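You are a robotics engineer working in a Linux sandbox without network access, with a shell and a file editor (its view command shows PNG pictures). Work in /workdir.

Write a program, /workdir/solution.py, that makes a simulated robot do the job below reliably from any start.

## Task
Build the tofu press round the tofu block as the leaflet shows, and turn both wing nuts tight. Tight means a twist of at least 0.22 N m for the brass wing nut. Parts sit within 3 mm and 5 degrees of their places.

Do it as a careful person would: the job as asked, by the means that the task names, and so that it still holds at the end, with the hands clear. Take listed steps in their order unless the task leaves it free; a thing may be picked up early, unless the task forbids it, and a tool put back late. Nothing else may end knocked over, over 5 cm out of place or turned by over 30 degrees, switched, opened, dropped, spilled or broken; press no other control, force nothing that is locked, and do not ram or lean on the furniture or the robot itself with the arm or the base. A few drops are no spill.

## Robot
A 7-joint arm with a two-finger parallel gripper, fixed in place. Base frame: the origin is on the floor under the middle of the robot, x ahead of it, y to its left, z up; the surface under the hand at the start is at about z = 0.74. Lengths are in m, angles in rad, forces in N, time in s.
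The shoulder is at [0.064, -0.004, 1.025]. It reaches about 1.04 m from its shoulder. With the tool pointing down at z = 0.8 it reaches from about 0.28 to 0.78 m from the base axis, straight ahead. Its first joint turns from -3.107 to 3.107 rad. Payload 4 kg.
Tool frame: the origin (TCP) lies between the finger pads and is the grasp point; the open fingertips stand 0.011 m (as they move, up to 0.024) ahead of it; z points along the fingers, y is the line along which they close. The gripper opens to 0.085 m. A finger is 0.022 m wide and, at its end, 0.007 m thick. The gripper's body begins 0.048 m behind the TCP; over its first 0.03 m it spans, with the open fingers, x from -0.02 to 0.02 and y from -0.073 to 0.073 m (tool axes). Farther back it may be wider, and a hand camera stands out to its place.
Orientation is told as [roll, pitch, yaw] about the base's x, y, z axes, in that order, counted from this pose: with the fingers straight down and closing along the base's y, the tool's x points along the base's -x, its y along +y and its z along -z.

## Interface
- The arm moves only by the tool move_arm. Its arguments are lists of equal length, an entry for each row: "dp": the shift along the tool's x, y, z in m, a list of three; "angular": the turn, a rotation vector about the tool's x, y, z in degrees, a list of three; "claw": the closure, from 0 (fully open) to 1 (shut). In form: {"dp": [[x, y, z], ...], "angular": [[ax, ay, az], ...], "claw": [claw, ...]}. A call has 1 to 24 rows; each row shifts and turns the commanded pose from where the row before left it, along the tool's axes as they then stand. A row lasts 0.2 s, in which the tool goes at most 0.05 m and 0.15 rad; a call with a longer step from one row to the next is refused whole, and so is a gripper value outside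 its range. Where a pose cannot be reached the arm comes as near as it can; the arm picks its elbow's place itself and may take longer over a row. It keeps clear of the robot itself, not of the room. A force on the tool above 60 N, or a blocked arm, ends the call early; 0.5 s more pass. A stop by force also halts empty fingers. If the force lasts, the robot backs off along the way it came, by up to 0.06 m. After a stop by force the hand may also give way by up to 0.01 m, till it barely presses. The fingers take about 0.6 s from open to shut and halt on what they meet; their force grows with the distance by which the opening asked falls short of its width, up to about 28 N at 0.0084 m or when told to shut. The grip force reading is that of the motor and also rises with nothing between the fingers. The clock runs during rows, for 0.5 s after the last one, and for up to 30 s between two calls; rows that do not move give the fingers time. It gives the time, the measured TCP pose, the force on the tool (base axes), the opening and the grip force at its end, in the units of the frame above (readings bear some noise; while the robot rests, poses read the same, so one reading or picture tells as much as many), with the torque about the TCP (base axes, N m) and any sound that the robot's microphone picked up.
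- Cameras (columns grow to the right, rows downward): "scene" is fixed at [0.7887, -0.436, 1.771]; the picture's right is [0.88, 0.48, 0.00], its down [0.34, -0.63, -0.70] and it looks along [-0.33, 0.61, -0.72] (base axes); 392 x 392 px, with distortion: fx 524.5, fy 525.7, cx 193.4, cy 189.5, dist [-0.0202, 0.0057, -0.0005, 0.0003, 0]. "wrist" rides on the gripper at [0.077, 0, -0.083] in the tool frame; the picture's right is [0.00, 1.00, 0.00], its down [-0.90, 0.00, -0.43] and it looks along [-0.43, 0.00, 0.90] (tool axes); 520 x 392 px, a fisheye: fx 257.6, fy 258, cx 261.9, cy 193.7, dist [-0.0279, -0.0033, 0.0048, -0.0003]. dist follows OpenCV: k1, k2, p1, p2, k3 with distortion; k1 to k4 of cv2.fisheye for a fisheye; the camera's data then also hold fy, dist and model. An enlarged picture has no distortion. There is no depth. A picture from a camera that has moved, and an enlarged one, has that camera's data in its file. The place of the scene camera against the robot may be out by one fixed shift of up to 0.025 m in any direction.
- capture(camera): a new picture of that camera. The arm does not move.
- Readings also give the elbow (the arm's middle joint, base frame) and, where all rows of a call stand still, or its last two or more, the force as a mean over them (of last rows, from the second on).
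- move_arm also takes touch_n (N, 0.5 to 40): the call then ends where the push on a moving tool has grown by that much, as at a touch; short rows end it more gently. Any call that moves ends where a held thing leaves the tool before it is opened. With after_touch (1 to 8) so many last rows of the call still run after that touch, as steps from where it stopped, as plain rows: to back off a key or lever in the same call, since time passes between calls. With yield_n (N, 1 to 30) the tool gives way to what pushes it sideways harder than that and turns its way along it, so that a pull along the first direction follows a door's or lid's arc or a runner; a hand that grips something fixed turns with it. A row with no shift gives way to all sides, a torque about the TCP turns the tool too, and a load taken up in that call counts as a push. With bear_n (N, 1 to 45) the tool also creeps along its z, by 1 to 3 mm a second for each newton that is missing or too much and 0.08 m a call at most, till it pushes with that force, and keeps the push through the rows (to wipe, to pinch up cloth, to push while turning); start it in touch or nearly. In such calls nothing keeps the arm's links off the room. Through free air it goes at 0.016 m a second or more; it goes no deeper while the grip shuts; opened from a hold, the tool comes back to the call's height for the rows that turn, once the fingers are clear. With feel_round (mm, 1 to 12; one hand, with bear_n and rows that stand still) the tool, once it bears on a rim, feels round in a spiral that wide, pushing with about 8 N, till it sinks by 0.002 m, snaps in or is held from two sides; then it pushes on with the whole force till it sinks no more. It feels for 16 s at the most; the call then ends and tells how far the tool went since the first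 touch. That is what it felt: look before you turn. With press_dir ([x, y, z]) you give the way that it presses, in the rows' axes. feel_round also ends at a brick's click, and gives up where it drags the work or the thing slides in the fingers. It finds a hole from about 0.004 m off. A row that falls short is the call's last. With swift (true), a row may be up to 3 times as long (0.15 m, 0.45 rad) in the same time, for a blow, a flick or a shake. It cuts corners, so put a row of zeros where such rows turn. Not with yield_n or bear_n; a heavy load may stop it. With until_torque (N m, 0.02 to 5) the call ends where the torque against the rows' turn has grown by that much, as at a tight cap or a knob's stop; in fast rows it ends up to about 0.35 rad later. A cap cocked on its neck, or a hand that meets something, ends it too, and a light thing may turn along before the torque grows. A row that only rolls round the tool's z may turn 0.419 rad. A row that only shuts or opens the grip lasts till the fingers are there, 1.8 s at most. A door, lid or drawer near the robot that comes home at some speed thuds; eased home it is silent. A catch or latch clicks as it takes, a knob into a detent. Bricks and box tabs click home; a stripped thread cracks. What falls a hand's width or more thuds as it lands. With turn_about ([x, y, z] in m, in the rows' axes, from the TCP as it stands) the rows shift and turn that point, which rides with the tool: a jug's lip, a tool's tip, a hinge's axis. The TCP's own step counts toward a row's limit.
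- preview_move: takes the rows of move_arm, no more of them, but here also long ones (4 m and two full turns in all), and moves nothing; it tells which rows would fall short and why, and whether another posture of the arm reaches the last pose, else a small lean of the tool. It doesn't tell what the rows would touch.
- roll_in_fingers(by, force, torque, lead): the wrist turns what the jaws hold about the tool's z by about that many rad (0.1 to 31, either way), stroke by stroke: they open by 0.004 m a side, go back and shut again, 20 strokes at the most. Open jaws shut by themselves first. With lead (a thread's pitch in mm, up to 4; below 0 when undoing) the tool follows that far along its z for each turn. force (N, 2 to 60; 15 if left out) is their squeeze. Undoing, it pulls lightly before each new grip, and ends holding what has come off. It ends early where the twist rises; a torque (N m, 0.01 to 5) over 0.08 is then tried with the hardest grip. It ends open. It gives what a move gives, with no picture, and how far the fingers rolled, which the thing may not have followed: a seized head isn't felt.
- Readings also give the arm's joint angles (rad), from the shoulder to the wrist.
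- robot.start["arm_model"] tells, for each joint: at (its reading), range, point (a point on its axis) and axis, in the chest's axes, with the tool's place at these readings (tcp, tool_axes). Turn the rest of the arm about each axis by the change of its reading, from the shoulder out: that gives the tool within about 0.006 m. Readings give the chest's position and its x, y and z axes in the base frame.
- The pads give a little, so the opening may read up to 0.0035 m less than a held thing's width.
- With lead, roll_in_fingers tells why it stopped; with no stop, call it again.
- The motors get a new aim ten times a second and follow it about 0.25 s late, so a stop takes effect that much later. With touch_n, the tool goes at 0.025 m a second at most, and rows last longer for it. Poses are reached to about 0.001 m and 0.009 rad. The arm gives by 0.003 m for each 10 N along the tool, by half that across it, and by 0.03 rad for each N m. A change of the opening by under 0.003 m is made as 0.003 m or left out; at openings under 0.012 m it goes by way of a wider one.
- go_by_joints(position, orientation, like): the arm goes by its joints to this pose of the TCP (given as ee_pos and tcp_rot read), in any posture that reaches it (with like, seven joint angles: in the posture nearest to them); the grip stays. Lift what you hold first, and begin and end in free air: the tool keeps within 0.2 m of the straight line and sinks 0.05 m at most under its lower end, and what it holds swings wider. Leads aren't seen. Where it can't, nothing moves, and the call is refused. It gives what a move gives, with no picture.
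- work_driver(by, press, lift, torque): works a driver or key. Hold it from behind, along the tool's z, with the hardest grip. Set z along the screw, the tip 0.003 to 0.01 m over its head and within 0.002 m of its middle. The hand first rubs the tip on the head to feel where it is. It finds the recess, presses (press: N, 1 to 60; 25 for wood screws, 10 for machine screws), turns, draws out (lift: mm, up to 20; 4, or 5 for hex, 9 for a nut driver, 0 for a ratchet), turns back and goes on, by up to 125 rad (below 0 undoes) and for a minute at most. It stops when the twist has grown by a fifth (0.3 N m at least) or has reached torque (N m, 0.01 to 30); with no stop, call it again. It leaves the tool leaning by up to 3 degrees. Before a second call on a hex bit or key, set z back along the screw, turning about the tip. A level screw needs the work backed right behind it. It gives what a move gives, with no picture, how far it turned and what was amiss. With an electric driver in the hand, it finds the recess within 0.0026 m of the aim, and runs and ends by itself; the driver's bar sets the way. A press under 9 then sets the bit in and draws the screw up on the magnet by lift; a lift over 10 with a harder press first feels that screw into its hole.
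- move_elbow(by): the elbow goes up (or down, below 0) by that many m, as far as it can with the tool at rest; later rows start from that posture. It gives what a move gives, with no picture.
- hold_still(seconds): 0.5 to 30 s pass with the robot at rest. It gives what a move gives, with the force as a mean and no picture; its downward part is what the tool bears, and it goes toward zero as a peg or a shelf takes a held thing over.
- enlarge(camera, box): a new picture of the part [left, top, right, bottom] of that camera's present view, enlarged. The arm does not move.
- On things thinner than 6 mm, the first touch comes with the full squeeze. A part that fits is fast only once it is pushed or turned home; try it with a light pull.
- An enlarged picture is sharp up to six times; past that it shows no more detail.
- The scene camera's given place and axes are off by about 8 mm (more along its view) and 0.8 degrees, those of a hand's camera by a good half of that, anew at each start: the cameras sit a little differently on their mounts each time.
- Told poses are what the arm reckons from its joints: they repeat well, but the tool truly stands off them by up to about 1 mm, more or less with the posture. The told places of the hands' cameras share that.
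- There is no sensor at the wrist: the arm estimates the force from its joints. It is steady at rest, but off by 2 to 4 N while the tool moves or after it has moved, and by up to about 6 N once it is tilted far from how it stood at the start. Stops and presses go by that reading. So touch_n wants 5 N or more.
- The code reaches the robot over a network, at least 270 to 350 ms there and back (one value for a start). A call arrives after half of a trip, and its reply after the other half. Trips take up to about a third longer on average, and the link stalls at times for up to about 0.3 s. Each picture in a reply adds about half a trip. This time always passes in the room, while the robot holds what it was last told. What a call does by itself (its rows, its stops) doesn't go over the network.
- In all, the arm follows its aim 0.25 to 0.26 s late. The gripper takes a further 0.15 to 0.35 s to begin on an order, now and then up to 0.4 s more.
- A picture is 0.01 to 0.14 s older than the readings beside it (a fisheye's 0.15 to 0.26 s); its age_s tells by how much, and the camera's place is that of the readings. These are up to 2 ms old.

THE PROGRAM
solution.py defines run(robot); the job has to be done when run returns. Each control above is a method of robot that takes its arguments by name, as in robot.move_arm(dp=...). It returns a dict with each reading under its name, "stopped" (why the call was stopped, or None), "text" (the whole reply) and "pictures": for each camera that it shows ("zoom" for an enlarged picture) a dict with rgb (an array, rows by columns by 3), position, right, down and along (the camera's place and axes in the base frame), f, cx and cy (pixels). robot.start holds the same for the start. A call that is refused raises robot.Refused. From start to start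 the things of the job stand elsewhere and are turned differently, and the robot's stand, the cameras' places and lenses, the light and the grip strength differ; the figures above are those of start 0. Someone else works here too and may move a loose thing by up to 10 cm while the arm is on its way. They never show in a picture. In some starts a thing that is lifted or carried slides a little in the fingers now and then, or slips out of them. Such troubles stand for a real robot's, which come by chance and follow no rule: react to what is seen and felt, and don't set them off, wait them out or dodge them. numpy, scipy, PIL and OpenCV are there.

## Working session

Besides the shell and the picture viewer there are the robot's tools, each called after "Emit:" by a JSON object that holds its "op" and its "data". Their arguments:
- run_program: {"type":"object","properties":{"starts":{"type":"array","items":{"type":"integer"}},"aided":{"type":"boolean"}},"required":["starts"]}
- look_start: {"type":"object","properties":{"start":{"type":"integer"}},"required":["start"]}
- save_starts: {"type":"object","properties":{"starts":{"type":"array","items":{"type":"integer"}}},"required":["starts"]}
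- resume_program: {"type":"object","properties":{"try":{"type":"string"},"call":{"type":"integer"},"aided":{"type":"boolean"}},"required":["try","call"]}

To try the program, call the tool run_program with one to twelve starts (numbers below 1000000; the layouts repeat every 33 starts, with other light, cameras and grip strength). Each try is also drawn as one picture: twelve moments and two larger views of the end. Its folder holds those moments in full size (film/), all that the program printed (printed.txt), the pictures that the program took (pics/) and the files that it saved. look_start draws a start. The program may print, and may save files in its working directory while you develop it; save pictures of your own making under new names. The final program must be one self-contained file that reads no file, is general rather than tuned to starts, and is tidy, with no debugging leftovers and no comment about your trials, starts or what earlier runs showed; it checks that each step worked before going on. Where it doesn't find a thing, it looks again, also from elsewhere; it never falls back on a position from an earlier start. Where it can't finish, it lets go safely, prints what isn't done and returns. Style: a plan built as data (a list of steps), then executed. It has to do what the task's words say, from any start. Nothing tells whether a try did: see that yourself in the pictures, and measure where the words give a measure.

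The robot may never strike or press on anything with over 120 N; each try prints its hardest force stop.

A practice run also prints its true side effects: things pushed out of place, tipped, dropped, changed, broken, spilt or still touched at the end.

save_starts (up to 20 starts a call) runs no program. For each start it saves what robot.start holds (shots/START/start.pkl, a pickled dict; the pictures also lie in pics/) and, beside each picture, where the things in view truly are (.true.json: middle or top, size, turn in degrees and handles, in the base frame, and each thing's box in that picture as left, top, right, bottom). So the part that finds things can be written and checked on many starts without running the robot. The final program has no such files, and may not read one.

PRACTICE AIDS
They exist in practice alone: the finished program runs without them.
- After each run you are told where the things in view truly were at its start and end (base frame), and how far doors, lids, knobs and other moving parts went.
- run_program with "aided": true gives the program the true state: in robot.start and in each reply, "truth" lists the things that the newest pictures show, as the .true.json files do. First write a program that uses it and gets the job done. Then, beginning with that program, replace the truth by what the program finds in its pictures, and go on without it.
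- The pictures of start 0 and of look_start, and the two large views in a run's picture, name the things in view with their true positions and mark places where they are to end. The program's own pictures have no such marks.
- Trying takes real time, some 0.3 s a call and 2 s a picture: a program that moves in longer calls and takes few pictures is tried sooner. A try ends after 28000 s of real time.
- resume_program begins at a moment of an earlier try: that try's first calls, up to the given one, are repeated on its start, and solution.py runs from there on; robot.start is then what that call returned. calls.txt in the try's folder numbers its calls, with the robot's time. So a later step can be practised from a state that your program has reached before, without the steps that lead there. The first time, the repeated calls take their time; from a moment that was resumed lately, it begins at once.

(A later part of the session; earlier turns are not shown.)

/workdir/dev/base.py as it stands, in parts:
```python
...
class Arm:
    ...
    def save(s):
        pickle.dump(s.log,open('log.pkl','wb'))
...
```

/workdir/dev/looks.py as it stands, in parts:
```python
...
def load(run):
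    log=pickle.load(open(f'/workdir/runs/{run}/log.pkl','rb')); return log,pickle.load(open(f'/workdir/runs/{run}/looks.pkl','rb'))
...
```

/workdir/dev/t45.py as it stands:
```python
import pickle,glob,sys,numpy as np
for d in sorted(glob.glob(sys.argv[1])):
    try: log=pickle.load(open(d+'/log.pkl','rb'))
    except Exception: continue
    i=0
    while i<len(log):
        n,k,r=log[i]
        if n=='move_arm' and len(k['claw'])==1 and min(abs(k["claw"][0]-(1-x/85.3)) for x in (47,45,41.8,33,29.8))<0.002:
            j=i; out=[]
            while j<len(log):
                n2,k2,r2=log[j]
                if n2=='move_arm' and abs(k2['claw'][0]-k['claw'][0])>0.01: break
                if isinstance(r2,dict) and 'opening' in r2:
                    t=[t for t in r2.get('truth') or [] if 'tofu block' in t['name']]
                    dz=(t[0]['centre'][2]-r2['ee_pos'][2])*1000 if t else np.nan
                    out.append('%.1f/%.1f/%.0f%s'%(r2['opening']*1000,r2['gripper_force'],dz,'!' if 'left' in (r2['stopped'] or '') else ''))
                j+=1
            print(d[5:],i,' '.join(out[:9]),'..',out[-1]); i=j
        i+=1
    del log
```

Emit:
{"op": "run_program", "data": {"starts": [2319,990,1655,6,7,3], "aided": true}}

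```text
start 2319: the program ran to its end; ended at 332 s after 155 calls; force stops 0; side effects: none; picture: runs/060_start2319/film.png
truly, at the start (base frame, m): steel press bed middle [0.426, 0.154, 0.805], turned 178.0 degrees; slatted drain board middle [0.6, 0.103, 0.747], turned 116.0 degrees; firm tofu block middle [0.453, -0.165, 0.765], turned -99.0 degrees; long side board middle [0.637, 0.388, 0.78], turned -102.0 degrees; long side board middle [0.686, 0.378, 0.78], turned -102.0 degrees; short end board middle [0.539, 0.409, 0.776], turned -102.0 degrees; short end board middle [0.588, 0.399, 0.776], turned -102.0 degrees; press lid middle [0.406, -0.372, 0.755], turned 126.0 degrees; dark cross bar middle [0.66, -0.253, 0.747], turned 49.0 degrees; brass wing nut middle [0.321, 0.402, 0.749], turned 122.0 degrees; brass wing nut middle [0.519, 0.259, 0.749], turned -19.0 degrees; board rack middle [0.612, 0.394, 0.749], turned -102.0 degrees
truly, at the end (base frame, m): steel press bed middle [0.426, 0.154, 0.805], turned 178.0 degrees; slatted drain board middle [0.427, 0.154, 0.765], turned 177.0 degrees; firm tofu block middle [0.427, 0.154, 0.792], turned -3.0 degrees; long side board middle [0.637, 0.388, 0.78], turned -102.0 degrees; long side board middle [0.686, 0.378, 0.78], turned -102.0 degrees; short end board middle [0.539, 0.409, 0.776], turned -102.0 degrees; short end board middle [0.588, 0.399, 0.776], turned -102.0 degrees; press lid middle [0.406, -0.372, 0.755], turned 126.0 degrees; dark cross bar middle [0.66, -0.253, 0.747], turned 49.0 degrees; brass wing nut middle [0.321, 0.402, 0.749], turned 122.0 degrees; brass wing nut middle [0.519, 0.259, 0.749], turned -19.0 degrees; blue tofu dish middle [0.453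, -0.165, 0.745], turned -96.0 degrees; board rack middle [0.612, 0.394, 0.749], turned -102.0 degrees; leaflet middle [0.837, 0.102, 0.873], turned -89.0 degrees
undone []

start 990: the program ran to its end; ended at 876 s after 374 calls; force stops 0; side effects: none; picture: runs/060_start990/film.png
truly, at the start (base frame, m): steel press bed middle [0.298, 0.41, 0.805], turned 103.0 degrees; slatted drain board middle [0.442, 0.564, 0.747], turned 142.0 degrees; firm tofu block middle [0.446, 0.239, 0.765], turned -48.0 degrees; long side board middle [0.262, 0.696, 0.78], turned -53.0 degrees; long side board middle [0.301, 0.727, 0.78], turned -53.0 degrees; short end board middle [0.182, 0.635, 0.776], turned -53.0 degrees; short end board middle [0.222, 0.666, 0.776], turned -53.0 degrees; press lid middle [0.602, 0.115, 0.755], turned -116.0 degrees; dark cross bar middle [0.66, 0.286, 0.747], turned -44.0 degrees; brass wing nut middle [0.042, 0.544, 0.749], turned 25.0 degrees; brass wing nut middle [0.0, 0.65, 0.749], turned -8.0 degrees; blue tofu dish middle [0.446, 0.239, 0.745], turned -45.0 degrees
truly, at the end (base frame, m): steel press bed middle [0.298, 0.41, 0.805], turned 103.0 degrees; slatted drain board middle [0.298, 0.411, 0.765], turned 103.0 degrees; firm tofu block middle [0.297, 0.41, 0.792], turned 103.0 degrees; long side board middle [0.262, 0.696, 0.78], turned -53.0 degrees; long side board middle [0.301, 0.727, 0.78], turned -53.0 degrees; short end board middle [0.182, 0.635, 0.776], turned -53.0 degrees; short end board middle [0.222, 0.666, 0.776], turned -53.0 degrees; press lid middle [0.602, 0.115, 0.755], turned -116.0 degrees; dark cross bar middle [0.66, 0.286, 0.747], turned -44.0 degrees; brass wing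 nut middle [0.042, 0.544, 0.749], turned 25.0 degrees; brass wing nut middle [0.0, 0.65, 0.749], turned -8.0 degrees; board rack middle [0.242, 0.681, 0.749], turned -53.0 degrees; blue tofu dish middle [0.446, 0.239, 0.745], turned -45.0 degrees
While fitting the tofu: the tofu slipped out of the fingers.
While fitting the tofu: the tofu slipped out of the fingers.
While finding all parts: the tofu cannot be found.
undone []

start 1655: the program ran to its end; ended at 323 s after 155 calls; force stops 0; side effects: none; picture: runs/060_start1655/film.png
truly, at the start (base frame, m): steel press bed middle [0.434, 0.546, 0.805], turned 58.0 degrees; slatted drain board middle [0.523, 0.339, 0.747], turned -114.0 degrees; firm tofu block middle [0.477, 0.199, 0.765], turned -41.0 degrees; long side board middle [0.153, 0.576, 0.78], turned -37.0 degrees; long side board middle [0.183, 0.616, 0.78], turned -37.0 degrees; short end board middle [0.093, 0.496, 0.776], turned -37.0 degrees; short end board middle [0.123, 0.536, 0.776], turned -37.0 degrees; press lid middle [0.7, 0.155, 0.755], turned 35.0 degrees; dark cross bar middle [0.694, 0.438, 0.747], turned -32.0 degrees; brass wing nut middle [0.253, 0.448, 0.749], turned 138.0 degrees; brass wing nut middle [0.307, 0.613, 0.749], turned -13.0 degrees; board rack middle [0.138, 0.556, 0.749], turned -37.0 degrees
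truly, at the end (base frame, m): steel press bed middle [0.434, 0.546, 0.805], turned 58.0 degrees; slatted drain board middle [0.434, 0.547, 0.765], turned -122.0 degrees; firm tofu block middle [0.434, 0.547, 0.792], turned 58.0 degrees; long side board middle [0.153, 0.576, 0.78], turned -37.0 degrees; long side board middle [0.183, 0.616, 0.78], turned -37.0 degrees; short end board middle [0.093, 0.496, 0.776], turned -37.0 degrees; short end board middle [0.123, 0.536, 0.776], turned -37.0 degrees; press lid middle [0.7, 0.155, 0.755], turned 35.0 degrees; dark cross bar middle [0.694, 0.438, 0.747], turned -32.0 degrees; brass wing nut middle [0.253, 0.448, 0.749], turned 138.0 degrees; brass wing nut middle [0.307, 0.613, 0.749], turned -13.0 degrees; leaflet middle [0.543, 0.786, 0.873], turned -47.0 degrees; board rack middle [0.138, 0.556, 0.749], turned -37.0 degrees; blue tofu dish middle [0.477, 0.199, 0.745], turned -38.0 degrees
undone []

start 6: the program ran to its end; ended at 345 s after 157 calls; force stops 0; side effects: none; picture: runs/060_start6/film.png
truly, at the start (base frame, m): steel press bed middle [0.473, 0.082, 0.805], turned -84.0 degrees; slatted drain board middle [0.639, 0.156, 0.747], turned 147.0 degrees; firm tofu block middle [0.408, -0.16, 0.765], turned -117.0 degrees; long side board middle [0.562, 0.329, 0.78], turned -99.0 degrees; long side board middle [0.612, 0.321, 0.78], turned -99.0 degrees; short end board middle [0.464, 0.345, 0.776], turned -99.0 degrees; short end board middle [0.513, 0.337, 0.776], turned -99.0 degrees; press lid middle [0.49, -0.417, 0.755], turned -92.0 degrees; dark cross bar middle [0.666, -0.321, 0.747], turned 146.0 degrees; brass wing nut middle [0.332, 0.092, 0.749],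 turned 101.0 degrees; brass wing nut middle [0.318, 0.329, 0.749], turned -97.0 degrees; blue tofu dish middle [0.408, -0.16, 0.745], turned -114.0 degrees
truly, at the end (base frame, m): steel press bed middle [0.473, 0.082, 0.805], turned -84.0 degrees; slatted drain board middle [0.474, 0.082, 0.765], turned -85.0 degrees; firm tofu block middle [0.474, 0.081, 0.792], turned -84.0 degrees; long side board middle [0.562, 0.329, 0.78], turned -99.0 degrees; long side board middle [0.612, 0.321, 0.78], turned -99.0 degrees; short end board middle [0.464, 0.345, 0.776], turned -99.0 degrees; short end board middle [0.513, 0.337, 0.776], turned -99.0 degrees; press lid middle [0.49, -0.417, 0.755], turned -92.0 degrees; dark cross bar middle [0.666, -0.321, 0.747], turned 146.0 degrees; brass wing nut middle [0.332, 0.092, 0.749], turned 101.0 degrees; brass wing nut middle [0.318, 0.329, 0.749], turned -97.0 degrees; board rack middle [0.538, 0.333, 0.749], turned -99.0 degrees; blue tofu dish middle [0.408, -0.16, 0.745], turned -114.0 degrees; leaflet middle [0.834, 0.057, 0.873], turned -84.0 degrees
undone []

start 7: the program ran to its end; ended at 7896 s after 3477 calls; force stops 0; side effects: none; picture: runs/060_start7/film.png
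truly, at the start (base frame, m): steel press bed middle [0.556, 0.208, 0.805], turned 140.0 degrees; slatted drain board middle [0.75, -0.112, 0.747], turned -73.0 degrees; firm tofu block middle [0.462, -0.091, 0.765], turned -108.0 degrees; long side board middle [0.654, 0.456, 0.78], turned -79.0 degrees; long side board middle [0.703, 0.465, 0.78], turned -79.0 degrees; short end board middle [0.555, 0.437, 0.776], turned -79.0 degrees; short end board middle [0.604, 0.446, 0.776], turned -79.0 degrees; press lid middle [0.661, -0.234, 0.755], turned 90.0 degrees; dark cross bar middle [0.732, 0.216, 0.747], turned 90.0 degrees; brass wing nut middle [0.583, 0.045, 0.749], turned 35.0 degrees; brass wing nut middle [0.452, 0.556, 0.749], turned 165.0 degrees
truly, at the end (base frame, m): steel press bed middle [0.556, 0.208, 0.805], turned 140.0 degrees; slatted drain board middle [0.556, 0.207, 0.765], turned -40.0 degrees; firm tofu block middle [0.68, -0.057, 0.784], turned -120.0 degrees; long side board middle [0.654, 0.456, 0.78], turned -79.0 degrees; long side board middle [0.703, 0.465, 0.78], turned -79.0 degrees; short end board middle [0.555, 0.437, 0.776], turned -79.0 degrees; short end board middle [0.604, 0.446, 0.776], turned -79.0 degrees; press lid middle [0.661, -0.234, 0.755], turned 90.0 degrees; dark cross bar middle [0.732, 0.216, 0.747], turned 90.0 degrees; brass wing nut middle [0.583, 0.045, 0.749], turned 35.0 degrees; brass wing nut middle [0.452, 0.556, 0.749], turned 165.0 degrees; blue tofu dish middle [0.462, -0.091, 0.745], turned -105.0 degrees; leaflet middle [0.889, 0.225, 0.873], turned -87.0 degrees
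While fitting the drain board: the drain board is not between the fingers.
While fitting the tofu: the arm was stopped: stopped in row 1: the held thing left the tool; the commanded pose is now the measured one.
The tofu does not sit right yet.
The tofu does not sit right yet.
The tofu does not sit right yet.
The tofu does not sit right yet.
The tofu does not sit right yet.
While fitting the tofu: the arm was stopped: stopped in row 1: the held thing left the tool; the commanded pose is now the measured one.
While fitting the tofu: the tofu is not where it was.
While fitting the tofu: the tofu is not where it was.
While fitting the tofu: the tofu is not where it was.
While fitting the tofu: the tofu is not where it was.
While fitting the tofu: the tofu is not where it was.
While fitting the tofu: the tofu is not where it was.
While fitting the tofu: the tofu is not where it was.
While fitting the tofu: the arm was stopped: stopped in row 6: the held thing left the tool; the commanded pose is now the measured one.
While fitting the tofu: the arm was stopped: stopped in row 3: the held thing left the tool; the commanded pose is now the measured one.
While fitting the tofu: the tofu is not where it was.
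While fitting the tofu: the tofu is not where it was.
While fitting the tofu: the tofu is not where it was.
While finding all parts: the tofu cannot be found.
While finding all parts: the tofu cannot be found.
While finding all parts: the tofu cannot be found.
While finding all parts: the tofu cannot be found.
While finding all parts: the tofu cannot be found.
While finding all parts: the tofu cannot be found.
While finding all parts: the tofu cannot be found.
While finding all parts: the tofu cannot be found.
While finding all parts: the tofu cannot be found.
While finding all parts: the tofu cannot be found.
While finding all parts: the tofu cannot be found.
While finding all parts: the tofu cannot be found.
While finding all parts: the tofu cannot be found.
While finding all parts: the tofu cannot be found.
While finding all parts: the tofu cannot be found.
While finding all parts: the tofu cannot be found.
While finding all parts: the tofu cannot be found.
While finding all parts: the tofu cannot be found.
While finding all parts: the tofu cannot be found.
While finding all parts: the tofu cannot be found.
undone ['finding all parts', 'fitting the tofu']

start 3: the program ran to its end; ended at 402 s after 193 calls; force stops 0; side effects: none; picture: runs/060_start3/film.png
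truly, at the start (base frame, m): steel press bed middle [0.446, 0.227, 0.805], turned -2.0 degrees; slatted drain board middle [0.477, -0.12, 0.747], turned -148.0 degrees; firm tofu block middle [0.46, 0.048, 0.765], turned -95.0 degrees; long side board middle [0.534, 0.419, 0.78], turned -77.0 degrees; long side board middle [0.583, 0.43, 0.78], turned -77.0 degrees; short end board middle [0.437, 0.398, 0.776], turned -77.0 degrees; short end board middle [0.485, 0.408, 0.776], turned -77.0 degrees; press lid middle [0.742, -0.002, 0.755], turned -108.0 degrees; dark cross bar middle [0.618, 0.15, 0.747], turned 88.0 degrees; brass wing nut middle [0.32, 0.121, 0.749], turned -44.0 degrees; brass wing nut middle [0.372, 0.366, 0.749], turned 79.0 degrees; blue tofu dish middle [0.46, 0.048, 0.745], turned -92.0 degrees; board rack middle [0.51, 0.414, 0.749], turned -77.0 degrees; leaflet middle [0.759, 0.309, 0.873], turned -90.0 degrees
truly, at the end (base frame, m): steel press bed middle [0.446, 0.227, 0.805], turned -2.0 degrees; slatted drain board middle [0.445, 0.227, 0.765], turned 178.0 degrees; firm tofu block middle [0.447, 0.227, 0.792], turned 178.0 degrees; long side board middle [0.534, 0.419, 0.78], turned -77.0 degrees; long side board middle [0.583, 0.43, 0.78], turned -77.0 degrees; short end board middle [0.437, 0.398, 0.776], turned -77.0 degrees; short end board middle [0.485, 0.408, 0.776], turned -77.0 degrees; press lid middle [0.742, -0.002, 0.755], turned -108.0 degrees; dark cross bar middle [0.618, 0.15, 0.747], turned 88.0 degrees; brass wing nut middle [0.32, 0.121, 0.749], turned -44.0 degrees; brass wing nut middle [0.372, 0.366, 0.749], turned 79.0 degrees; blue tofu dish middle [0.46, 0.048, 0.745], turned -92.0 degrees; board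 rack middle [0.51, 0.414, 0.749], turned -77.0 degrees; leaflet middle [0.759, 0.309, 0.873], turned -90.0 degrees
While fitting the drain board: the drain board slipped out of the fingers.
undone []
```

```bash
cd /workdir && sed -i 's/abs(k\[.claw.\]\[0\]-(1-0.047\/0.0853))<0.002/min(abs(k["claw"][0]-(1-x\/85.3)) for x in (47,45,41.8,33,29.8))<0.002/' dev/t45.py && python3 dev/t45.py 'runs/060_*' | cut -c1-220; grep -n "STEP\|TROUBLE\| move \|  grip\|seated\|  down" runs/060_start7/note.txt | cut -c1-230 | head -70
```

```text
060_start1655 114 46.4/4.0/-8 46.4/3.4/-8 46.4/2.8/-8 46.4/3.7/-8 46.4/2.8/-8 46.4/2.4/-9 46.4/3.4/-8 46.4/3.8/-8 46.4/3.4/-8 .. 46.4/3.6/-8
060_start2319 113 46.7/3.9/-8 46.7/3.5/-8 46.4/2.8/-8 46.4/3.0/-8 46.4/1.8/-7 46.4/3.2/-8 46.4/3.3/-7 46.4/3.1/-8 46.4/2.7/-7 .. 46.4/3.1/-8
060_start3 152 46.9/3.7/-9 46.9/4.0/-9 46.4/2.3/-9 46.4/2.8/-9 46.4/2.6/-9 46.4/2.7/-9 46.4/3.2/-8 46.4/3.2/-9 46.4/2.7/-8 .. 46.4/2.7/-9
060_start6 114 45.6/4.2/-8 45.6/4.5/-8 45.6/3.4/-9 45.6/3.7/-8 45.6/3.7/-8 45.6/4.1/-8 45.6/4.4/-9 45.6/3.6/-8 .. 45.6/3.6/-8
060_start7 163 46.1/1.5/-5! 46.1/1.3/-5 .. 46.1/1.3/-5
060_start7 239 45.5/0.6/-7 45.5/0.6/-7 .. 45.5/0.6/-7
060_start7 288 45.5/0.4/-7 45.5/1.1/-7 .. 45.5/1.1/-7
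060_start7 337 45.5/0.4/-6 45.5/0.3/-6 .. 45.5/0.3/-6
060_start7 387 45.5/0.6/-7 45.5/0.1/-7 .. 45.5/0.1/-7
060_start7 437 45.5/0.8/-6 45.5/0.7/-6 .. 45.5/0.7/-6
060_start7 489 45.2/0.4/-8 45.2/0.4/-8 .. 45.2/0.4/-8
060_start7 604 34.7/14.2/-27 35.3/12.3/-27 35.3/12.1/-27 35.3/11.7/-27 35.3/12.0/-27 35.3/12.2/-27 35.3/11.7/-27 35.3/11.9/-27 35.3/11.6/-28 .. 35.3/11.8/-27
060_start7 772 34.7/14.1/-16 35.3/11.3/-16 35.3/10.8/-16 35.3/11.1/-16 35.3/11.3/-16 35.3/11.7/-16 35.3/11.6/-21 35.3/10.9/-17 35.3/11.4/-16 .. 35.3/11.0/-17
060_start7 826 45.2/0.6/-14 45.2/0.4/-14 .. 45.2/0.4/-14
060_start7 888 46.1/1.3/-14 45.5/1.5/-14 .. 45.5/1.5/-14
060_start7 971 34.7/13.5/-15 35.3/10.5/-15 35.3/11.1/-15 35.3/11.1/-15 35.3/11.2/-15 35.3/11.0/-14 35.3/11.0/-26 35.3/10.3/-24 35.3/10.6/-24 .. 35.3/10.3/-24
060_start7 1024 41.6/1.4/-21! 33.1/2.7/-22 33.1/1.7/-21 33.1/2.4/-22 33.1/1.7/-22 33.1/1.5/-22 33.1/1.8/-23 33.1/2.3/-22 33.1/1.9/-22 .. 33.1/1.9/-22
060_start990 111 46.8/3.8/-8 46.8/3.5/-8 46.8/0.1/-64! .. 46.8/0.1/-64!
060_start990 152 46.8/3.4/-7 46.8/3.8/-7 45.6/0.0/-63! .. 45.6/0.0/-63!
060_start990 324 45.1/7.0/-8 45.6/2.1/-7 .. 45.6/2.1/-7
1:STEP finding all parts 1
86:STEP fitting the drain board 49
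87: move drain board True 0.48 9.0 [748.69, -111.53, 739.51, -0.12, -0.15, -73.18] [555.27, 208.74, 757.44, 0.02, 0.12, -39.55] [12.69, -0.0, 24.81, 178.46, -0.0, 23.49]
90:  grip drain board 0.0 None [-0.69, 0.16, 1.18]
91:TROUBLE the drain board is not between the fingers 61
106:STEP fitting the drain board 84
107: move drain board False 6.99 9.0 [683.21, -57.39, 739.05, 0.05, -0.13, 109.55] [670.0, -50.0, 740.0, 0.0, 0.0, 180.0] [-0.0, 0.0, 27.51, 0.0, 180.0, 0.0]
110:  grip drain board 51.7 None [0.11, -0.44, -1.0]
115: move drain board True 0.26 9.0 [670.67, -49.49, 739.63, -0.16, -0.08, 179.84] [555.27, 208.74, 757.44, 0.15, -0.03, 140.45] [-12.69, 0.0, 24.81, -0.0, -165.0, -0.0]
117:  grip drain board 51.7 None [-0.34, -0.12, 0.7]
124:  down 0.0 [-0.03, 0.12, 4.15, 0.1, 0.13, -0.14] [0.74, -1.41, 0.55]
128:  seated drain board 0.09 [0.84, 0.87, 0.88, 0.87] [-0.46, -1.18, 19.11, -0.34, 0.67, 0.19]
132:STEP fitting the tofu 155
133: move tofu True 0.21 9.0 [460.77, -90.62, 744.18, -0.15, -0.05, 71.98] [555.36, 208.64, 771.31, -0.02, 0.14, -39.52] [0.0, -0.0, 27.51, -180.0, 0.0, 0.0]
135:  grip tofu 42.5 None [0.53, -0.35, -1.06]
136:TROUBLE the arm was stopped: stopped in row 1: the held thing left the tool; the commanded pose is now the measured one 168
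161:STEP fitting the tofu 228
162: move tofu True 0.16 9.0 [669.56, -46.66, 739.35, 0.09, -0.48, -18.1] [555.36, 208.64, 771.31, -0.02, 0.14, -39.52] [0.0, -0.0, 27.51, -180.0, 0.0, 0.0]
165:  grip tofu 41.6 None [-0.21, 0.59, 0.35]
172:  down 0.0 [0.27, 0.5, 1.16, -0.05, -0.03, 0.2] [0.0, 0.09, -2.36]
185:  seated tofu 0.07 [0.49, 0.4, 0.54, 0.53] [0.16, 2.0, 31.64, -0.54, -1.15, -179.75]
189:STEP fitting the tofu 281
190: move tofu True 4.16 4.0 [554.04, 207.01, 771.37, 0.57, -0.44, -39.28] [555.44, 208.45, 771.73, -0.01, 0.14, -39.53] [0.0, -0.0, 27.51, -180.0, 0.0, 0.0]
192:  grip tofu 40.3 None [0.78, 0.57, 0.06]
199:  down 0.0 [0.37, -0.34, 0.89, -0.03, 0.26, -0.26] [0.33, -0.11, -2.53]
212:  seated tofu 0.07 [0.5, 0.42, 0.57, 0.59] [0.1, 2.66, 31.69, 0.45, 1.09, 179.94]
216:STEP fitting the tofu 330
217: move tofu True 4.16 4.0 [553.68, 206.48, 771.05, 0.53, -0.38, -39.57] [555.45, 208.46, 771.35, -0.03, 0.14, -39.51] [0.0, -0.0, 27.51, -180.0, 0.0, 0.0]
219:  grip tofu 41.9 None [1.06, -0.8, 0.95]
226:  down 0.0 [0.09, 0.25, 0.45, -0.04, 0.13, -0.04] [0.41, 0.23, -3.09]
239:  seated tofu 0.07 [0.47, 0.39, 0.59, 0.59] [0.51, 2.04, 31.87, -0.43, -1.06, -179.92]
243:STEP fitting the tofu 379
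244: move tofu True 0.16 9.0 [553.86, 207.23, 771.49, 0.5, -0.36, -39.44] [555.55, 208.48, 771.61, -0.05, 0.14, -39.52] [0.0, -0.0, 27.51, -180.0, 0.0, 0.0]
246:  grip tofu 42.5 None [0.56, 0.73, -0.96]
253:  down 0.0 [-0.57, 0.28, 1.16, -0.23, 0.05, 0.12] [0.53, 0.49, -1.03]
266:  seated tofu 0.07 [0.5, 0.39, 0.51, 0.56] [0.48, 3.34, 31.85, -0.4, -0.64, -179.96]
270:STEP fitting the tofu 429
271: move tofu True 4.16 4.0 [553.13, 206.31, 771.34, 0.25, -0.23, -39.48] [555.62, 208.58, 771.48, -0.05, 0.15, -39.52] [0.0, -0.0, 27.51, -180.0, 0.0, 0.0]
273:  grip tofu 42.5 None [1.01, -0.64, 0.18]
280:  down 0.0 [-0.07, 0.04, 0.22, 0.06, -0.2, 0.1] [0.06, -0.4, -0.9]
293:  seated tofu 0.07 [0.46, 0.45, 0.48, 0.57] [0.43, 2.41, 31.99, -0.74, 0.8, 179.95]
297:STEP fitting the tofu 479
298: move tofu True 0.53 9.0 [553.81, 207.07, 771.79, 0.58, 0.37, -39.57] [555.67, 208.66, 771.79, 0.12, 0.09, 140.48] [-0.0, 0.0, 27.51, 0.0, 180.0, 0.0]
301:  grip tofu 41.9 None [0.11, 0.15, 0.3]
302:TROUBLE the arm was stopped: stopped in row 1: the held thing left the tool; the commanded pose is now the measured one 494
324:  seated drain board 0.1 [0.8, 0.81, 0.82, 0.81] [-0.37, 0.44, 18.69, 0.21, 0.77, 0.01]
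328:STEP fitting the tofu 553
329: move tofu True 0.16 9.0 [669.32, -45.81, 739.28, 0.71, -0.42, -9.6] [555.43, 208.69, 771.56, -0.03, 0.21, -39.52] [0.0, -0.0, 27.51, -180.0, 0.0, 0.0]
332:TROUBLE the tofu is not where it was 561
350:STEP fitting the tofu 589
351: move tofu False 14.38 9.0 [673.2, -30.63, 760.7, -11.22, -120.12, 125.44] [690.0, -50.0, 784.0, 0.0, -90.0, -0.0] [15.83, -15.83, 20.0, 41.77, -100.84, -100.84]
354: move tofu False 14.32 9.0 [674.9, -30.67, 770.51, -9.56, -120.82, 123.1] [690.0, -50.0, 784.0, 0.0, -90.0, -0.0] [15.83, -15.83, 20.0, 41.77, -100.84, -100.84]
356:  grip tofu 35.3 None [0.17, 0.5, 2.19]
358:TROUBLE the tofu is not where it was 612
385:STEP fitting the tofu 641
386: move tofu True 0.16 9.0 [670.33, -45.66, 739.05, 0.42, -0.13, -9.55] [555.43, 208.69, 771.56, -0.03, 0.21, -39.52] [0.0, -0.0, 27.51, -180.0, 0.0, 0.0]
388:TROUBLE the tofu is not where it was 647
405:STEP fitting the tofu 671
406: move tofu True 0.16 9.0 [670.46, -45.55, 739.04, 0.16, -0.07, -9.34] [555.43, 208.69, 771.56, -0.03, 0.21, -39.52] [0.0, -0.0, 27.51, -180.0, 0.0, 0.0]
408:TROUBLE the tofu is not where it was 677
425:STEP fitting the tofu 701
426: move tofu True 0.16 9.0 [670.63, -45.29, 739.21, 0.51, -0.13, -9.35] [555.43, 208.69, 771.56, -0.03, 0.21, -39.52] [0.0, -0.0, 27.51, -180.0, 0.0, 0.0]
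428:TROUBLE the tofu is not where it was 707
445:STEP fitting the tofu 731
446: move tofu False 14.34 9.0 [672.45, -29.86, 756.0, 87.7, -6.95, -7.52] [690.0, -50.0, 784.0, -127.28, 0.0, 127.28] [-15.83, 15.83, 20.0, 84.92, 35.18, 35.18]
448:TROUBLE the tofu is not where it was 735
466:STEP fitting the tofu 764
467: move tofu False 14.34 9.0 [673.1, -30.75, 759.26, -8.9, -119.1, 125.08] [690.0, -50.0, 784.0, 0.0, -90.0, -0.0] [15.83, -15.83, 20.0, 41.77, -100.84, -100.84]
469:  grip tofu 35.3 None [0.39, 0.36, -0.35]
475:TROUBLE the tofu is not where it was 794
```

```bash
cd /workdir && cat > dev/t49.py <<'EOF'
import pickle,sys,numpy as np
log=pickle.load(open(f'/workdir/runs/{sys.argv[1]}/log.pkl','rb'))
for rng in sys.argv[2:]:
    a,b=map(int,rng.split('-')); out=[]
    for i in range(a,b+1):
        n,k,r=log[i]
        if isinstance(r,dict) and 'opening' in r:
            out.append('%d:%s%s t%.1f %.1f/%.1f%s'%(i,n[0],'(%.1f x%d)'%((1-k['claw'][0])*85.3,len(k['claw'])) if 'claw' in k else '',r['clock'],r['opening']*1e3,r['gripper_force'],'!' if r['stopped'] else ''))
    print(' | '.join(out)); print()
EOF
python3 dev/t49.py 060_start7 161-172 237-246 286-295 335-343 602-608; python3 dev/t49.py 060_start990 322-331; python3 dev/t49.py 047_start7 103-110 184-189 274-279;  ls runs/060_start7/ov | head -40 | tr '\n' ' '; sed -n 161,188p runs/060_start7/note.txt | cut -c1-200
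```

```text
161:m(70.0 x12) t366.8 70.4/0.0 | 162:m(54.0 x1) t368.3 54.4/0.0 | 163:m(45.0 x1) t370.4 46.1/1.5! | 164:h t372.8 46.1/1.3 | 165:m(41.8 x1) t374.6 51.1/0.2 | 166:h t377.0 42.5/1.4 | 167:m(41.8 x8) t377.9 42.5/1.5! | 168:m(41.8 x8) t380.4 42.5/1.5 | 169:m(41.8 x18) t385.2 42.5/1.4 | 170:m(41.8 x3) t386.6 42.5/1.1 | 171:m(41.8 x12) t389.9 42.5/1.5 | 172:m(70.0 x1) t391.4 70.4/0.0

237:m(70.0 x12) t548.5 70.4/0.1 | 238:m(54.0 x1) t550.0 54.4/0.1 | 239:m(45.0 x1) t551.4 45.5/0.6 | 240:h t553.8 45.5/0.6 | 241:m(41.8 x1) t556.3 46.1/2.6! | 242:h t558.7 41.6/2.3 | 243:m(41.8 x8) t561.1 41.2/2.3 | 246:m(41.8 x15) t566.4 41.2/2.4

286:m(60.0 x13) t645.7 60.5/0.0 | 287:m(54.0 x1) t647.1 54.4/0.0 | 288:m(45.0 x1) t648.6 45.5/0.4 | 289:h t651.0 45.5/1.1 | 290:m(41.8 x1) t652.4 40.3/3.4 | 291:h t654.8 40.3/3.3 | 292:m(41.8 x8) t657.2 40.3/3.0 | 295:m(41.8 x5) t660.6 40.3/3.2

335:m(60.0 x12) t741.0 60.5/0.1 | 336:m(54.0 x1) t742.5 54.4/0.0 | 337:m(45.0 x1) t743.9 45.5/0.4 | 338:h t746.3 45.5/0.3 | 339:m(41.8 x1) t748.2 41.9/2.8 | 340:h t750.6 41.9/2.3 | 341:m(41.8 x8) t753.1 41.6/2.1

602:m(58.0 x13) t1304.4 58.0/0.0 | 603:m(42.0 x1) t1306.7 42.5/1.7! | 604:m(33.0 x1) t1308.6 34.7/14.2 | 605:h t1311.0 35.3/12.3 | 606:h t1313.3 35.3/12.1 | 607:h t1315.7 35.3/11.7 | 608:h t1318.0 35.3/12.0

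322:m(70.0 x12) t770.0 70.3/0.1 | 323:m(54.0 x1) t771.4 54.5/0.1 | 324:m(45.0 x1) t772.8 45.1/7.0 | 325:h t775.1 45.6/2.1 | 326:m(41.8 x1) t777.3 39.6/19.3 | 327:h t779.6 42.7/3.2 | 328:m(41.8 x8) t782.0 42.7/3.6 | 331:m(41.8 x21) t788.5 42.7/3.1

103:m(54.0 x1) t240.1 54.4/0.1 | 104:h t242.4 54.4/0.1 | 105:m(47.0 x1) t244.6 48.1/0.9! | 106:h t246.9 47.5/0.6 | 107:m(47.0 x8) t249.4 48.1/1.3 | 110:m(47.0 x8) t253.3 47.5/0.0

184:m(54.0 x1) t426.1 54.4/0.0 | 185:h t428.5 54.4/0.0 | 186:m(47.0 x1) t430.2 46.4/2.3 | 187:h t432.6 46.4/2.4 | 188:m(47.0 x8) t435.2 46.1/1.6

274:m(54.0 x1) t626.9 54.0/0.0 | 275:h t629.2 54.0/0.0 | 276:m(47.0 x1) t630.7 46.8/3.0 | 277:h t633.1 46.8/2.7 | 278:m(47.0 x8) t635.6 46.4/1.3

001_0.jpg 001_1.jpg 001_2.jpg 001_3.jpg 001_4.jpg 001_5.jpg 002_0.jpg 003_0.jpg 003_1.jpg 003_2.jpg 003_3.jpg 003_4.jpg 004_0.jpg 005_0.jpg 005_1.jpg 006_0.jpg 006_1.jpg 007_0.jpg 007_1.jpg 008_0.jpg 009_0.jpg 010_0.jpg 010_1.jpg 011_0.jpg 011_1.jpg 012_0.jpg 012_1.jpg 013_0.jpg 013_1.jpg 014_0.jpg 014_1.jpg 015_0.jpg 015_1.jpg 015_2.jpg 015_3.jpg 016_0.jpg 016_1.jpg 017_0.jpg 017_1.jpg 017_2.jpg STEP fitting the tofu 228
 move tofu True 0.16 9.0 [669.56, -46.66, 739.35, 0.09, -0.48, -18.1] [555.36, 208.64, 771.31, -0.02, 0.14, -39.52] [0.0, -0.0, 27.51, -180.0, 0.0, 0.0]
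  posture [0.17, 0.86, 0.57, 1.06, -0.43, 1.33, 0.02] [-0.08, 0.82, -0.0, 1.04, -0.0, 1.27, -0.24]
  measure #19 tofu 0.6 [0.4, 0.41, -0.27, -0.01, -0.04, 0.16]
  grip tofu 41.6 None [-0.21, 0.59, 0.35]
  measure #20 tofu 0.85 [-0.13, -0.67, -0.66, 0.07, 0.65, -0.17]
  measure #21 tofu 0.99 [-0.0, 0.0, 0.01, 0.01, -0.03, 0.05]
  bed #22 [0.08, -0.0, 0.53, -0.06, 0.12, -0.02] 0.97 [0.01, 0.0, 0.01, 0.01, -0.0, 0.04] 0.98
  bed #23 [-0.08, -0.09, 0.04, -0.0, -0.0, 0.01] 0.95 [0.05, -0.03, -0.02, -0.0, -0.04, 0.01] 0.99
  at entry [0.42, 0.24, 8.54, -0.02, -0.04, 0.19] 0.7 end 0.0
  bed #24 [-0.1, 0.19, 0.1, 0.0, 0.0, 0.01] 0.96 [0.01, -0.01, 0.01, -0.03, 0.0, 0.02] 1.11
  down 0.0 [0.27, 0.5, 1.16, -0.05, -0.03, 0.2] [0.0, 0.09, -2.36]
  posture [0.69, 0.86, 0.5, 0.93, -0.21, 1.61, -2.4] [0.5, 0.84, 0.0, 0.91, 0.13, 1.6, -2.6]
  posture [0.31, 0.66, -0.65, 1.46, 0.75, 1.24, -0.11] [0.69, 0.57, 0.0, 1.47, 0.36, 1.08, 0.17]
  confirm press bed 0.86 [-0.09, 0.01, -0.25, 0.06, -0.12, -0.01]
    cand tofu False 1.03 0.58 [553.87, 206.91, 771.43, 0.34, -0.16, -39.27]
    cand tofu False 0.68 0.29 [560.69, 220.46, 798.9, 86.52, -31.13, -31.06]
    cand tofu False 0.69 0.31 [540.24, 185.36, 799.08, 37.23, 104.36, 104.43]
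    cand tofu False 0.65 0.28 [531.73, 192.3, 797.96, 36.64, 105.21, 105.19]
    cand tofu True 1.01 0.59 [553.63, 206.75, 811.38, -168.96, 60.27, -0.71]
    cand tofu True 1.0 0.59 [554.06, 207.03, 771.38, 0.61, -0.45, -39.27]
    cand tofu True 0.88 0.5 [557.22, 215.03, 792.7, -21.0, -57.32, 130.87]
    cand tofu True 0.71 0.35 [565.8, 221.08, 803.09, 76.04, -34.43, -26.66]
  found tofu 1.03 1.2 [553.87, 206.91, 771.43, 0.34, -0.16, -39.27]
  seated tofu 0.07 [0.49, 0.4, 0.54, 0.53] [0.16, 2.0, 31.64, -0.54, -1.15, -179.75]
  confirm cross bar 0.97 [0.06, 0.01, 0.27, 0.01, 0.02, 0.08]
  confirm wing nut 0.9 [0.53, 0.06, 0.15, -0.0, -0.02, 0.0]
  review #25
```

```bash
cd /workdir && cat > dev/x9.py <<'EOF'
import numpy as np
def C(mm): return float(1-mm/85.3)
def rows(robot, mms, wig=0.0, **k):
    n=len(mms)
    return robot.move_arm(dp=[[wig*(-1)**i,0,0] for i in range(n)], angular=[[0,0,0]]*n, claw=[C(m) for m in mms], **k)
def close(robot, mode, w):
    kind,d=mode
    if kind=='single': rows(robot,[w+2]); return [rows(robot,[w-d])]
    if kind=='moving': rows(robot,[w+2]); return [rows(robot,[w-d]*8,0.0003)]
    if kind=='ramp': rows(robot,[w+2]); return [rows(robot,list(np.linspace(w+2,w-d,11)[1:]),0.0002)]
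    if kind=='slow': rows(robot,[w+2]); return [rows(robot,list(np.linspace(w+2,w-d,25)[1:]),0.0002)]
    if kind=='far': rows(robot,[w+14]); return [rows(robot,[w-d])]
def run(robot):
    w=52.0; tot={m:[] for m in MODES}
    for k in range(N):
        for mode in MODES:
            rs=close(robot,mode,w); rs+=[robot.hold_still(seconds=0.5) for i in range(3)]
            op=rs[-1]['opening']*1e3; f=np.mean([r['gripper_force'] for r in rs[-2:]])
            est=op+f/0.72
            peak=max(r['gripper_force'] for r in rs); ops=[r['opening']*1e3 for r in rs]
            hit=est<w-1.5 or peak>7.5 or np.ptp(ops)>1.5 or rs[0]['stopped']
            s='%.1f'%f
            if hit:
                rs=[robot.hold_still(seconds=0.5) for i in range(4)]
                w2=min(w,rs[-1]['opening']*1e3+np.mean([r['gripper_force'] for r in rs])/0.72)
                s+='!(%.0f,%.1f)'%(peak,w-w2); w=w2
            tot[mode].append(s)
        if w<30: break
    for m in MODES: print(m,sum('!' in s for s in tot[m]),'of',len(tot[m]),' '.join(tot[m]))
    print('w',w)
    rows(robot,[70])
EOF
(echo "MODES=[('slow',7),('ramp',7),('moving',7),('far',7),('single',7),('single',4.5)]; N=14"; cat dev/x9.py) > solution.py
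```

```text
(no output)
```

Emit:
{"op": "resume_program", "data": {"try": "060_start7", "call": 161}}

```text
start 7: the program ran to its end; ended at 759 s after 247 calls; force stops 0; side effects: none; picture: runs/061_start7/film.png
truly, at the start (base frame, m): steel press bed middle [0.556, 0.208, 0.805], turned 140.0 degrees; slatted drain board middle [0.75, -0.112, 0.747], turned -73.0 degrees; firm tofu block middle [0.462, -0.091, 0.765], turned -108.0 degrees; long side board middle [0.654, 0.456, 0.78], turned -79.0 degrees; long side board middle [0.703, 0.465, 0.78], turned -79.0 degrees; short end board middle [0.555, 0.437, 0.776], turned -79.0 degrees; short end board middle [0.604, 0.446, 0.776], turned -79.0 degrees; press lid middle [0.661, -0.234, 0.755], turned 90.0 degrees; dark cross bar middle [0.732, 0.216, 0.747], turned 90.0 degrees; brass wing nut middle [0.583, 0.045, 0.749], turned 35.0 degrees; brass wing nut middle [0.452, 0.556, 0.749], turned 165.0 degrees
truly, at the end (base frame, m): steel press bed middle [0.556, 0.208, 0.805], turned 140.0 degrees; slatted drain board middle [0.557, 0.208, 0.765], turned -39.0 degrees; firm tofu block middle [0.463, -0.089, 0.765], turned -109.0 degrees; long side board middle [0.654, 0.456, 0.78], turned -79.0 degrees; long side board middle [0.703, 0.465, 0.78], turned -79.0 degrees; short end board middle [0.555, 0.437, 0.776], turned -79.0 degrees; short end board middle [0.604, 0.446, 0.776], turned -79.0 degrees; press lid middle [0.661, -0.234, 0.755], turned 90.0 degrees; dark cross bar middle [0.732, 0.216, 0.747], turned 90.0 degrees; brass wing nut middle [0.583, 0.045, 0.749], turned 35.0 degrees; brass wing nut middle [0.452, 0.556, 0.749], turned 165.0 degrees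; blue tofu dish middle [0.463, -0.091, 0.745], turned -105.0 degrees
('slow', 7) 3 of 5 4.0 4.1!(4,1.9) 14.7!(26,0.0) 7.5 7.8!(8,0.0)
('ramp', 7) 3 of 5 4.8 4.8 0.1!(7,0.0) 8.3!(26,0.0) 8.5!(9,0.0)
('moving', 7) 5 of 5 1.4!(12,4.9) 8.5!(9,0.0) 4.7!(5,0.7) 4.8!(8,0.2) 8.8!(9,0.0)
('far', 7) 4 of 5 7.8!(8,0.0) 3.4!(8,2.1) 3.9 0.1!(7,2.1) 7.9!(28,2.9)
('single', 7) 5 of 5 3.3!(8,2.8) 3.5!(9,1.5) 7.4!(8,0.0) 23.8!(27,0.0) 11.6!(15,0.0)
('single', 4.5) 4 of 5 3.2 1.6!(2,1.1) 2.0!(2,1.9) 0.8!(1,2.2) 15.2!(27,0.0)
w 27.729166666666668
```

```bash
cd /workdir && python3 - <<'EOF'
from PIL import Image
import glob
fs=[glob.glob(f'runs/060_start7/ov/{n}.jpg')[0] for n in ('019_0','020_0','025_1','025_2')]
ims=[Image.open(f).convert('RGB').resize((480,480)) for f in fs]
W=Image.new('RGB',(960,960))
for i,im in enumerate(ims): W.paste(im,((i%2)*480,(i//2)*480))
W.save('out/dent.png')
EOF
grep -n "shape" src/*.py | grep -v "part.shape\.\|thing.shape\.\|load.shape\.\|t.shape\.\|\.shape\[" | cut -c1-190; grep -n "class Thing" -A32 src/*.py | cut -d- -f3- | cut -c1-140
```

```text
src/a_geom.py:3:Parts are found by colour, then measured by fitting the edges of their shapes to the hand
src/a_geom.py:98:# ---------------------------------------------------------------- shapes
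src/a_geom.py:146:        grid = np.stack(np.meshgrid(*axes), -1).reshape(-1, 3)
src/a_kinds.py:24:def grips_all_round(shape, low, high, axis):
src/a_kinds.py:25:    """Grips on two opposite faces of a box (mm) in a shape, from every side, with enough of the pads on them."""
src/a_kinds.py:30:    centre, needed, grips = shape.middle / MM - middle, min(60, 2 * np.prod(half[flat])), []
src/a_kinds.py:34:        deepest = ahead * centre + shape.size / 2 / MM - short
src/a_kinds.py:71:    shape: Shape
src/a_kinds.py:87:        grips = [g for pinch in self.pinches for g in grips_all_round(self.shape, *pinch)]
src/a_kinds.py:88:        grips += wing_pinches() if self.shape is NUT else []
src/a_kinds.py:90:            apply(inv(g.tool), self.shape.points)).min() > 0])
src/a_kinds.py:94:        T = turn(z=yaw) @ rest @ pose(-self.shape.middle)
src/a_kinds.py:95:        return shift(x, y, TABLE_Z - apply(T, self.shape.points)[:, 2].min()) @ T
src/a_kinds.py:149:def misfit(shape, actual, wanted):
src/a_kinds.py:150:    """How far the middle of a shape is from where it should be, and how far it is turned."""
src/a_kinds.py:151:    return twist(inv(wanted @ pose(shape.middle)) @ actual @ pose(shape.middle))
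src/a_kinds.py:158:        self.kind, self.name, self.shape, self.pose = kind, kind.name, kind.shape, place
src/a_kinds.py:163:        return apply(self.pose, self.shape.middle)
src/b_vision.py:72:        flat = pixels.reshape(len(pixels), -1, 2).astype(np.float32)
src/b_vision.py:81:        solids += [(self.world(t), t.shape, 0.0) for t in things if t.pose is not None]
src/b_vision.py:93:        shape, T, eye = thing.shape, view.world(thing), view.eye
src/b_vision.py:94:        sight = unit(apply(inv(T), eye[:3, 3]) - shape.points)
src/b_vision.py:95:        a, b = (shape.first * sight).sum(1), (shape.second * sight).sum(1)
src/b_vision.py:98:        grazing = unit(np.cross(shape.tangents, sight))
src/b_vision.py:100:        bevel = np.where(shape.smooth, 0, shape.bevel)[:, None]
src/b_vision.py:101:        local = shape.points + bevel * (np.where(outline[:, None], grazing, corner) - np.sqrt(2) * corner)
src/b_vision.py:102:        keep = np.where(shape.smooth, outline, np.maximum(a, b) > 0.02)
src/b_vision.py:103:        keep &= abs((shape.tangents * sight).sum(1)) < 0.97
src/b_vision.py:104:        keep[keep] = view.sees(apply(T, shape.points[keep] + 0.15 * MM * corner[keep]), things)
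src/b_vision.py:108:        local, self.outline, self.lengths = local[keep], outline[keep], shape.lengths[keep]
src/b_vision.py:112:        along = unit(np.einsum("nij,nj->ni", slope, shape.tangents[keep] @ T[:3, :3].T))
src/b_vision.py:117:        self.by_thing = np.c_[own, np.cross(local - shape.middle, own)]
src/c_find.py:74:            best = np.unravel_index(np.argmin(tolls), tolls.shape)
src/c_find.py:129:        novel = np.ones(self.seen.shape, np.float32)
src/c_find.py:163:            self.relief.heights = np.maximum(self.relief.heights, TABLE_Z + kind.stand.shape.prisms[0].corners[-1, 2])
src/c_find.py:164:        shape = kind.shape
src/c_find.py:165:        core = random.uniform(shape.low, shape.high, (3000, 3))
src/c_find.py:166:        self.core = core[shape.distance(core) < -MM][:40]
src/c_find.py:167:        self.marks = random.choice(len(shape.points), 150, replace=False, p=shape.lengths / shape.lengths.sum())
src/c_find.py:168:        self.grain = np.clip(norm(shape.size) / 30, 3 * MM, 7 * MM)
src/c_find.py:174:        points = spread(poses, self.kind.shape.points[self.marks])
src/c_find.py:179:        shape, marks = self.kind.shape, self.marks[:count]
src/c_find.py:180:        points, core = spread(poses, shape.points[marks]), spread(poses, self.core[:count // 3])
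src/c_find.py:181:        tangents = spread(poses, shape.tangents[marks]) - poses[:, None, :3, 3]
src/c_find.py:187:            a, b = (eyes @ n[marks].T - (n * shape.points)[marks].sum(1) for n in (shape.first, shape.second))
src/c_find.py:190:            outline, crease = edge[..., 0] * (a * b < 0), edge[..., 0] * ((a > 0) & (b > 0) & ~shape.smooth[marks])
src/c_find.py:199:        rise = self.random.uniform(0, min(self.kind.shape.size[2], 0.04), len(spots))
src/c_find.py:216:        moved[:, :3, 3] += (poses - moved)[:, :3, :3] @ self.kind.shape.middle
src/c_find.py:223:        traits = np.c_[spread(poses[order], self.kind.shape.middle[None])[:, 0] / (3 * self.grain),
src/c_find.py:224:                       1.5 * z, 2 * (x[:, :, None] * x[:, None]).reshape(-1, 9)]
src/c_find.py:240:                turns = steps[:, 2:] * [2 * tumbled, 2 * tumbled, 1] * 3 / norm(self.kind.shape.size)
src/c_find.py:243:                fitness = self.scores(self.rested(young)).reshape(keep, broods)
src/c_find.py:245:                poses[better] = young.reshape(keep, broods, 4, 4)[better, fitness.argmax(1)[better]]
src/e_bench.py:156:                near = cdist(points[..., :2].reshape(-1, 2), outline[:, :2]).min(1) < berth
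src/e_bench.py:237:        view, middle = views[len(views) // 2], square(apply(self.ahead, [0.48, 0, 0]), 0.2, 40).reshape(-1, 3)
src/e_bench.py:240:        spots = square((0, 0), 1.1, 551).reshape(-1, 3)
src/e_bench.py:264:        return any((abs(misfit(part.shape, self.where(part), self.bed.pose @ place)) < seat.slack).all()
src/e_bench.py:285:        return any(other.shape.distance(apply(inv(other.pose), raised)).min() < -1.5 * MM
src/f_plan.py:12:    """The least distance between the hand and the things, which are given as (shape, pose)."""
src/f_plan.py:14:    for shape, T in things:
src/f_plan.py:15:        least = min(least, shape.distance(apply(inv(T) @ tool, body.points)).min(),
src/f_plan.py:16:                    body.distance(apply(inv(tool) @ T, shape.points)).min())
src/f_plan.py:88:                points = apply(T, self.kind.shape.points[::3])
src/f_plan.py:185:            depth, first = np.unravel_index(totals.argmin(), totals.shape)
src/g_hands.py:55:            part.shape = tofu_block(arm.opening / MM)
src/g_hands.py:62:        part.pose, part.shape, part.held, self.load = self.where(part), part.kind.shape, False, None
src/g_hands.py:208:            off = misfit(self.load.shape, inv(self.bed.pose) @ aimed @ self.load.pose, inv(expected[1]) @ expected[0])
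src/g_hands.py:215:        built = [(t.shape, t.pose) for t in self.things if t.seat or t is self.bed]
src/g_hands.py:250:            note("  at entry", misfit(part.shape, self.where(part), self.bed.pose @ aim) * [1e3, 1e3, 1e3, 57.3, 57.3, 57.3], height * 1000, "end", end * np.sign(part.pose
src/g_hands.py:256:            off = misfit(part.shape, self.where(part), self.bed.pose @ aim)
src/a_kinds.py:154:class Thing:
    """One thing. Its pose is None while unknown, and in the tool frame while it is held."""

    def __init__(self, kind, place=None):
        self.kind, self.name, self.shape, self.pose = kind, kind.name, kind.shape, place
        self.held, self.seat, self.tight = False, None, False

    @property
    def middle(self):
        return apply(self.pose, self.shape.middle)

    def resembles(self, other):
        return other is self or self.kind.material == other.kind.material == "pale wood"
```

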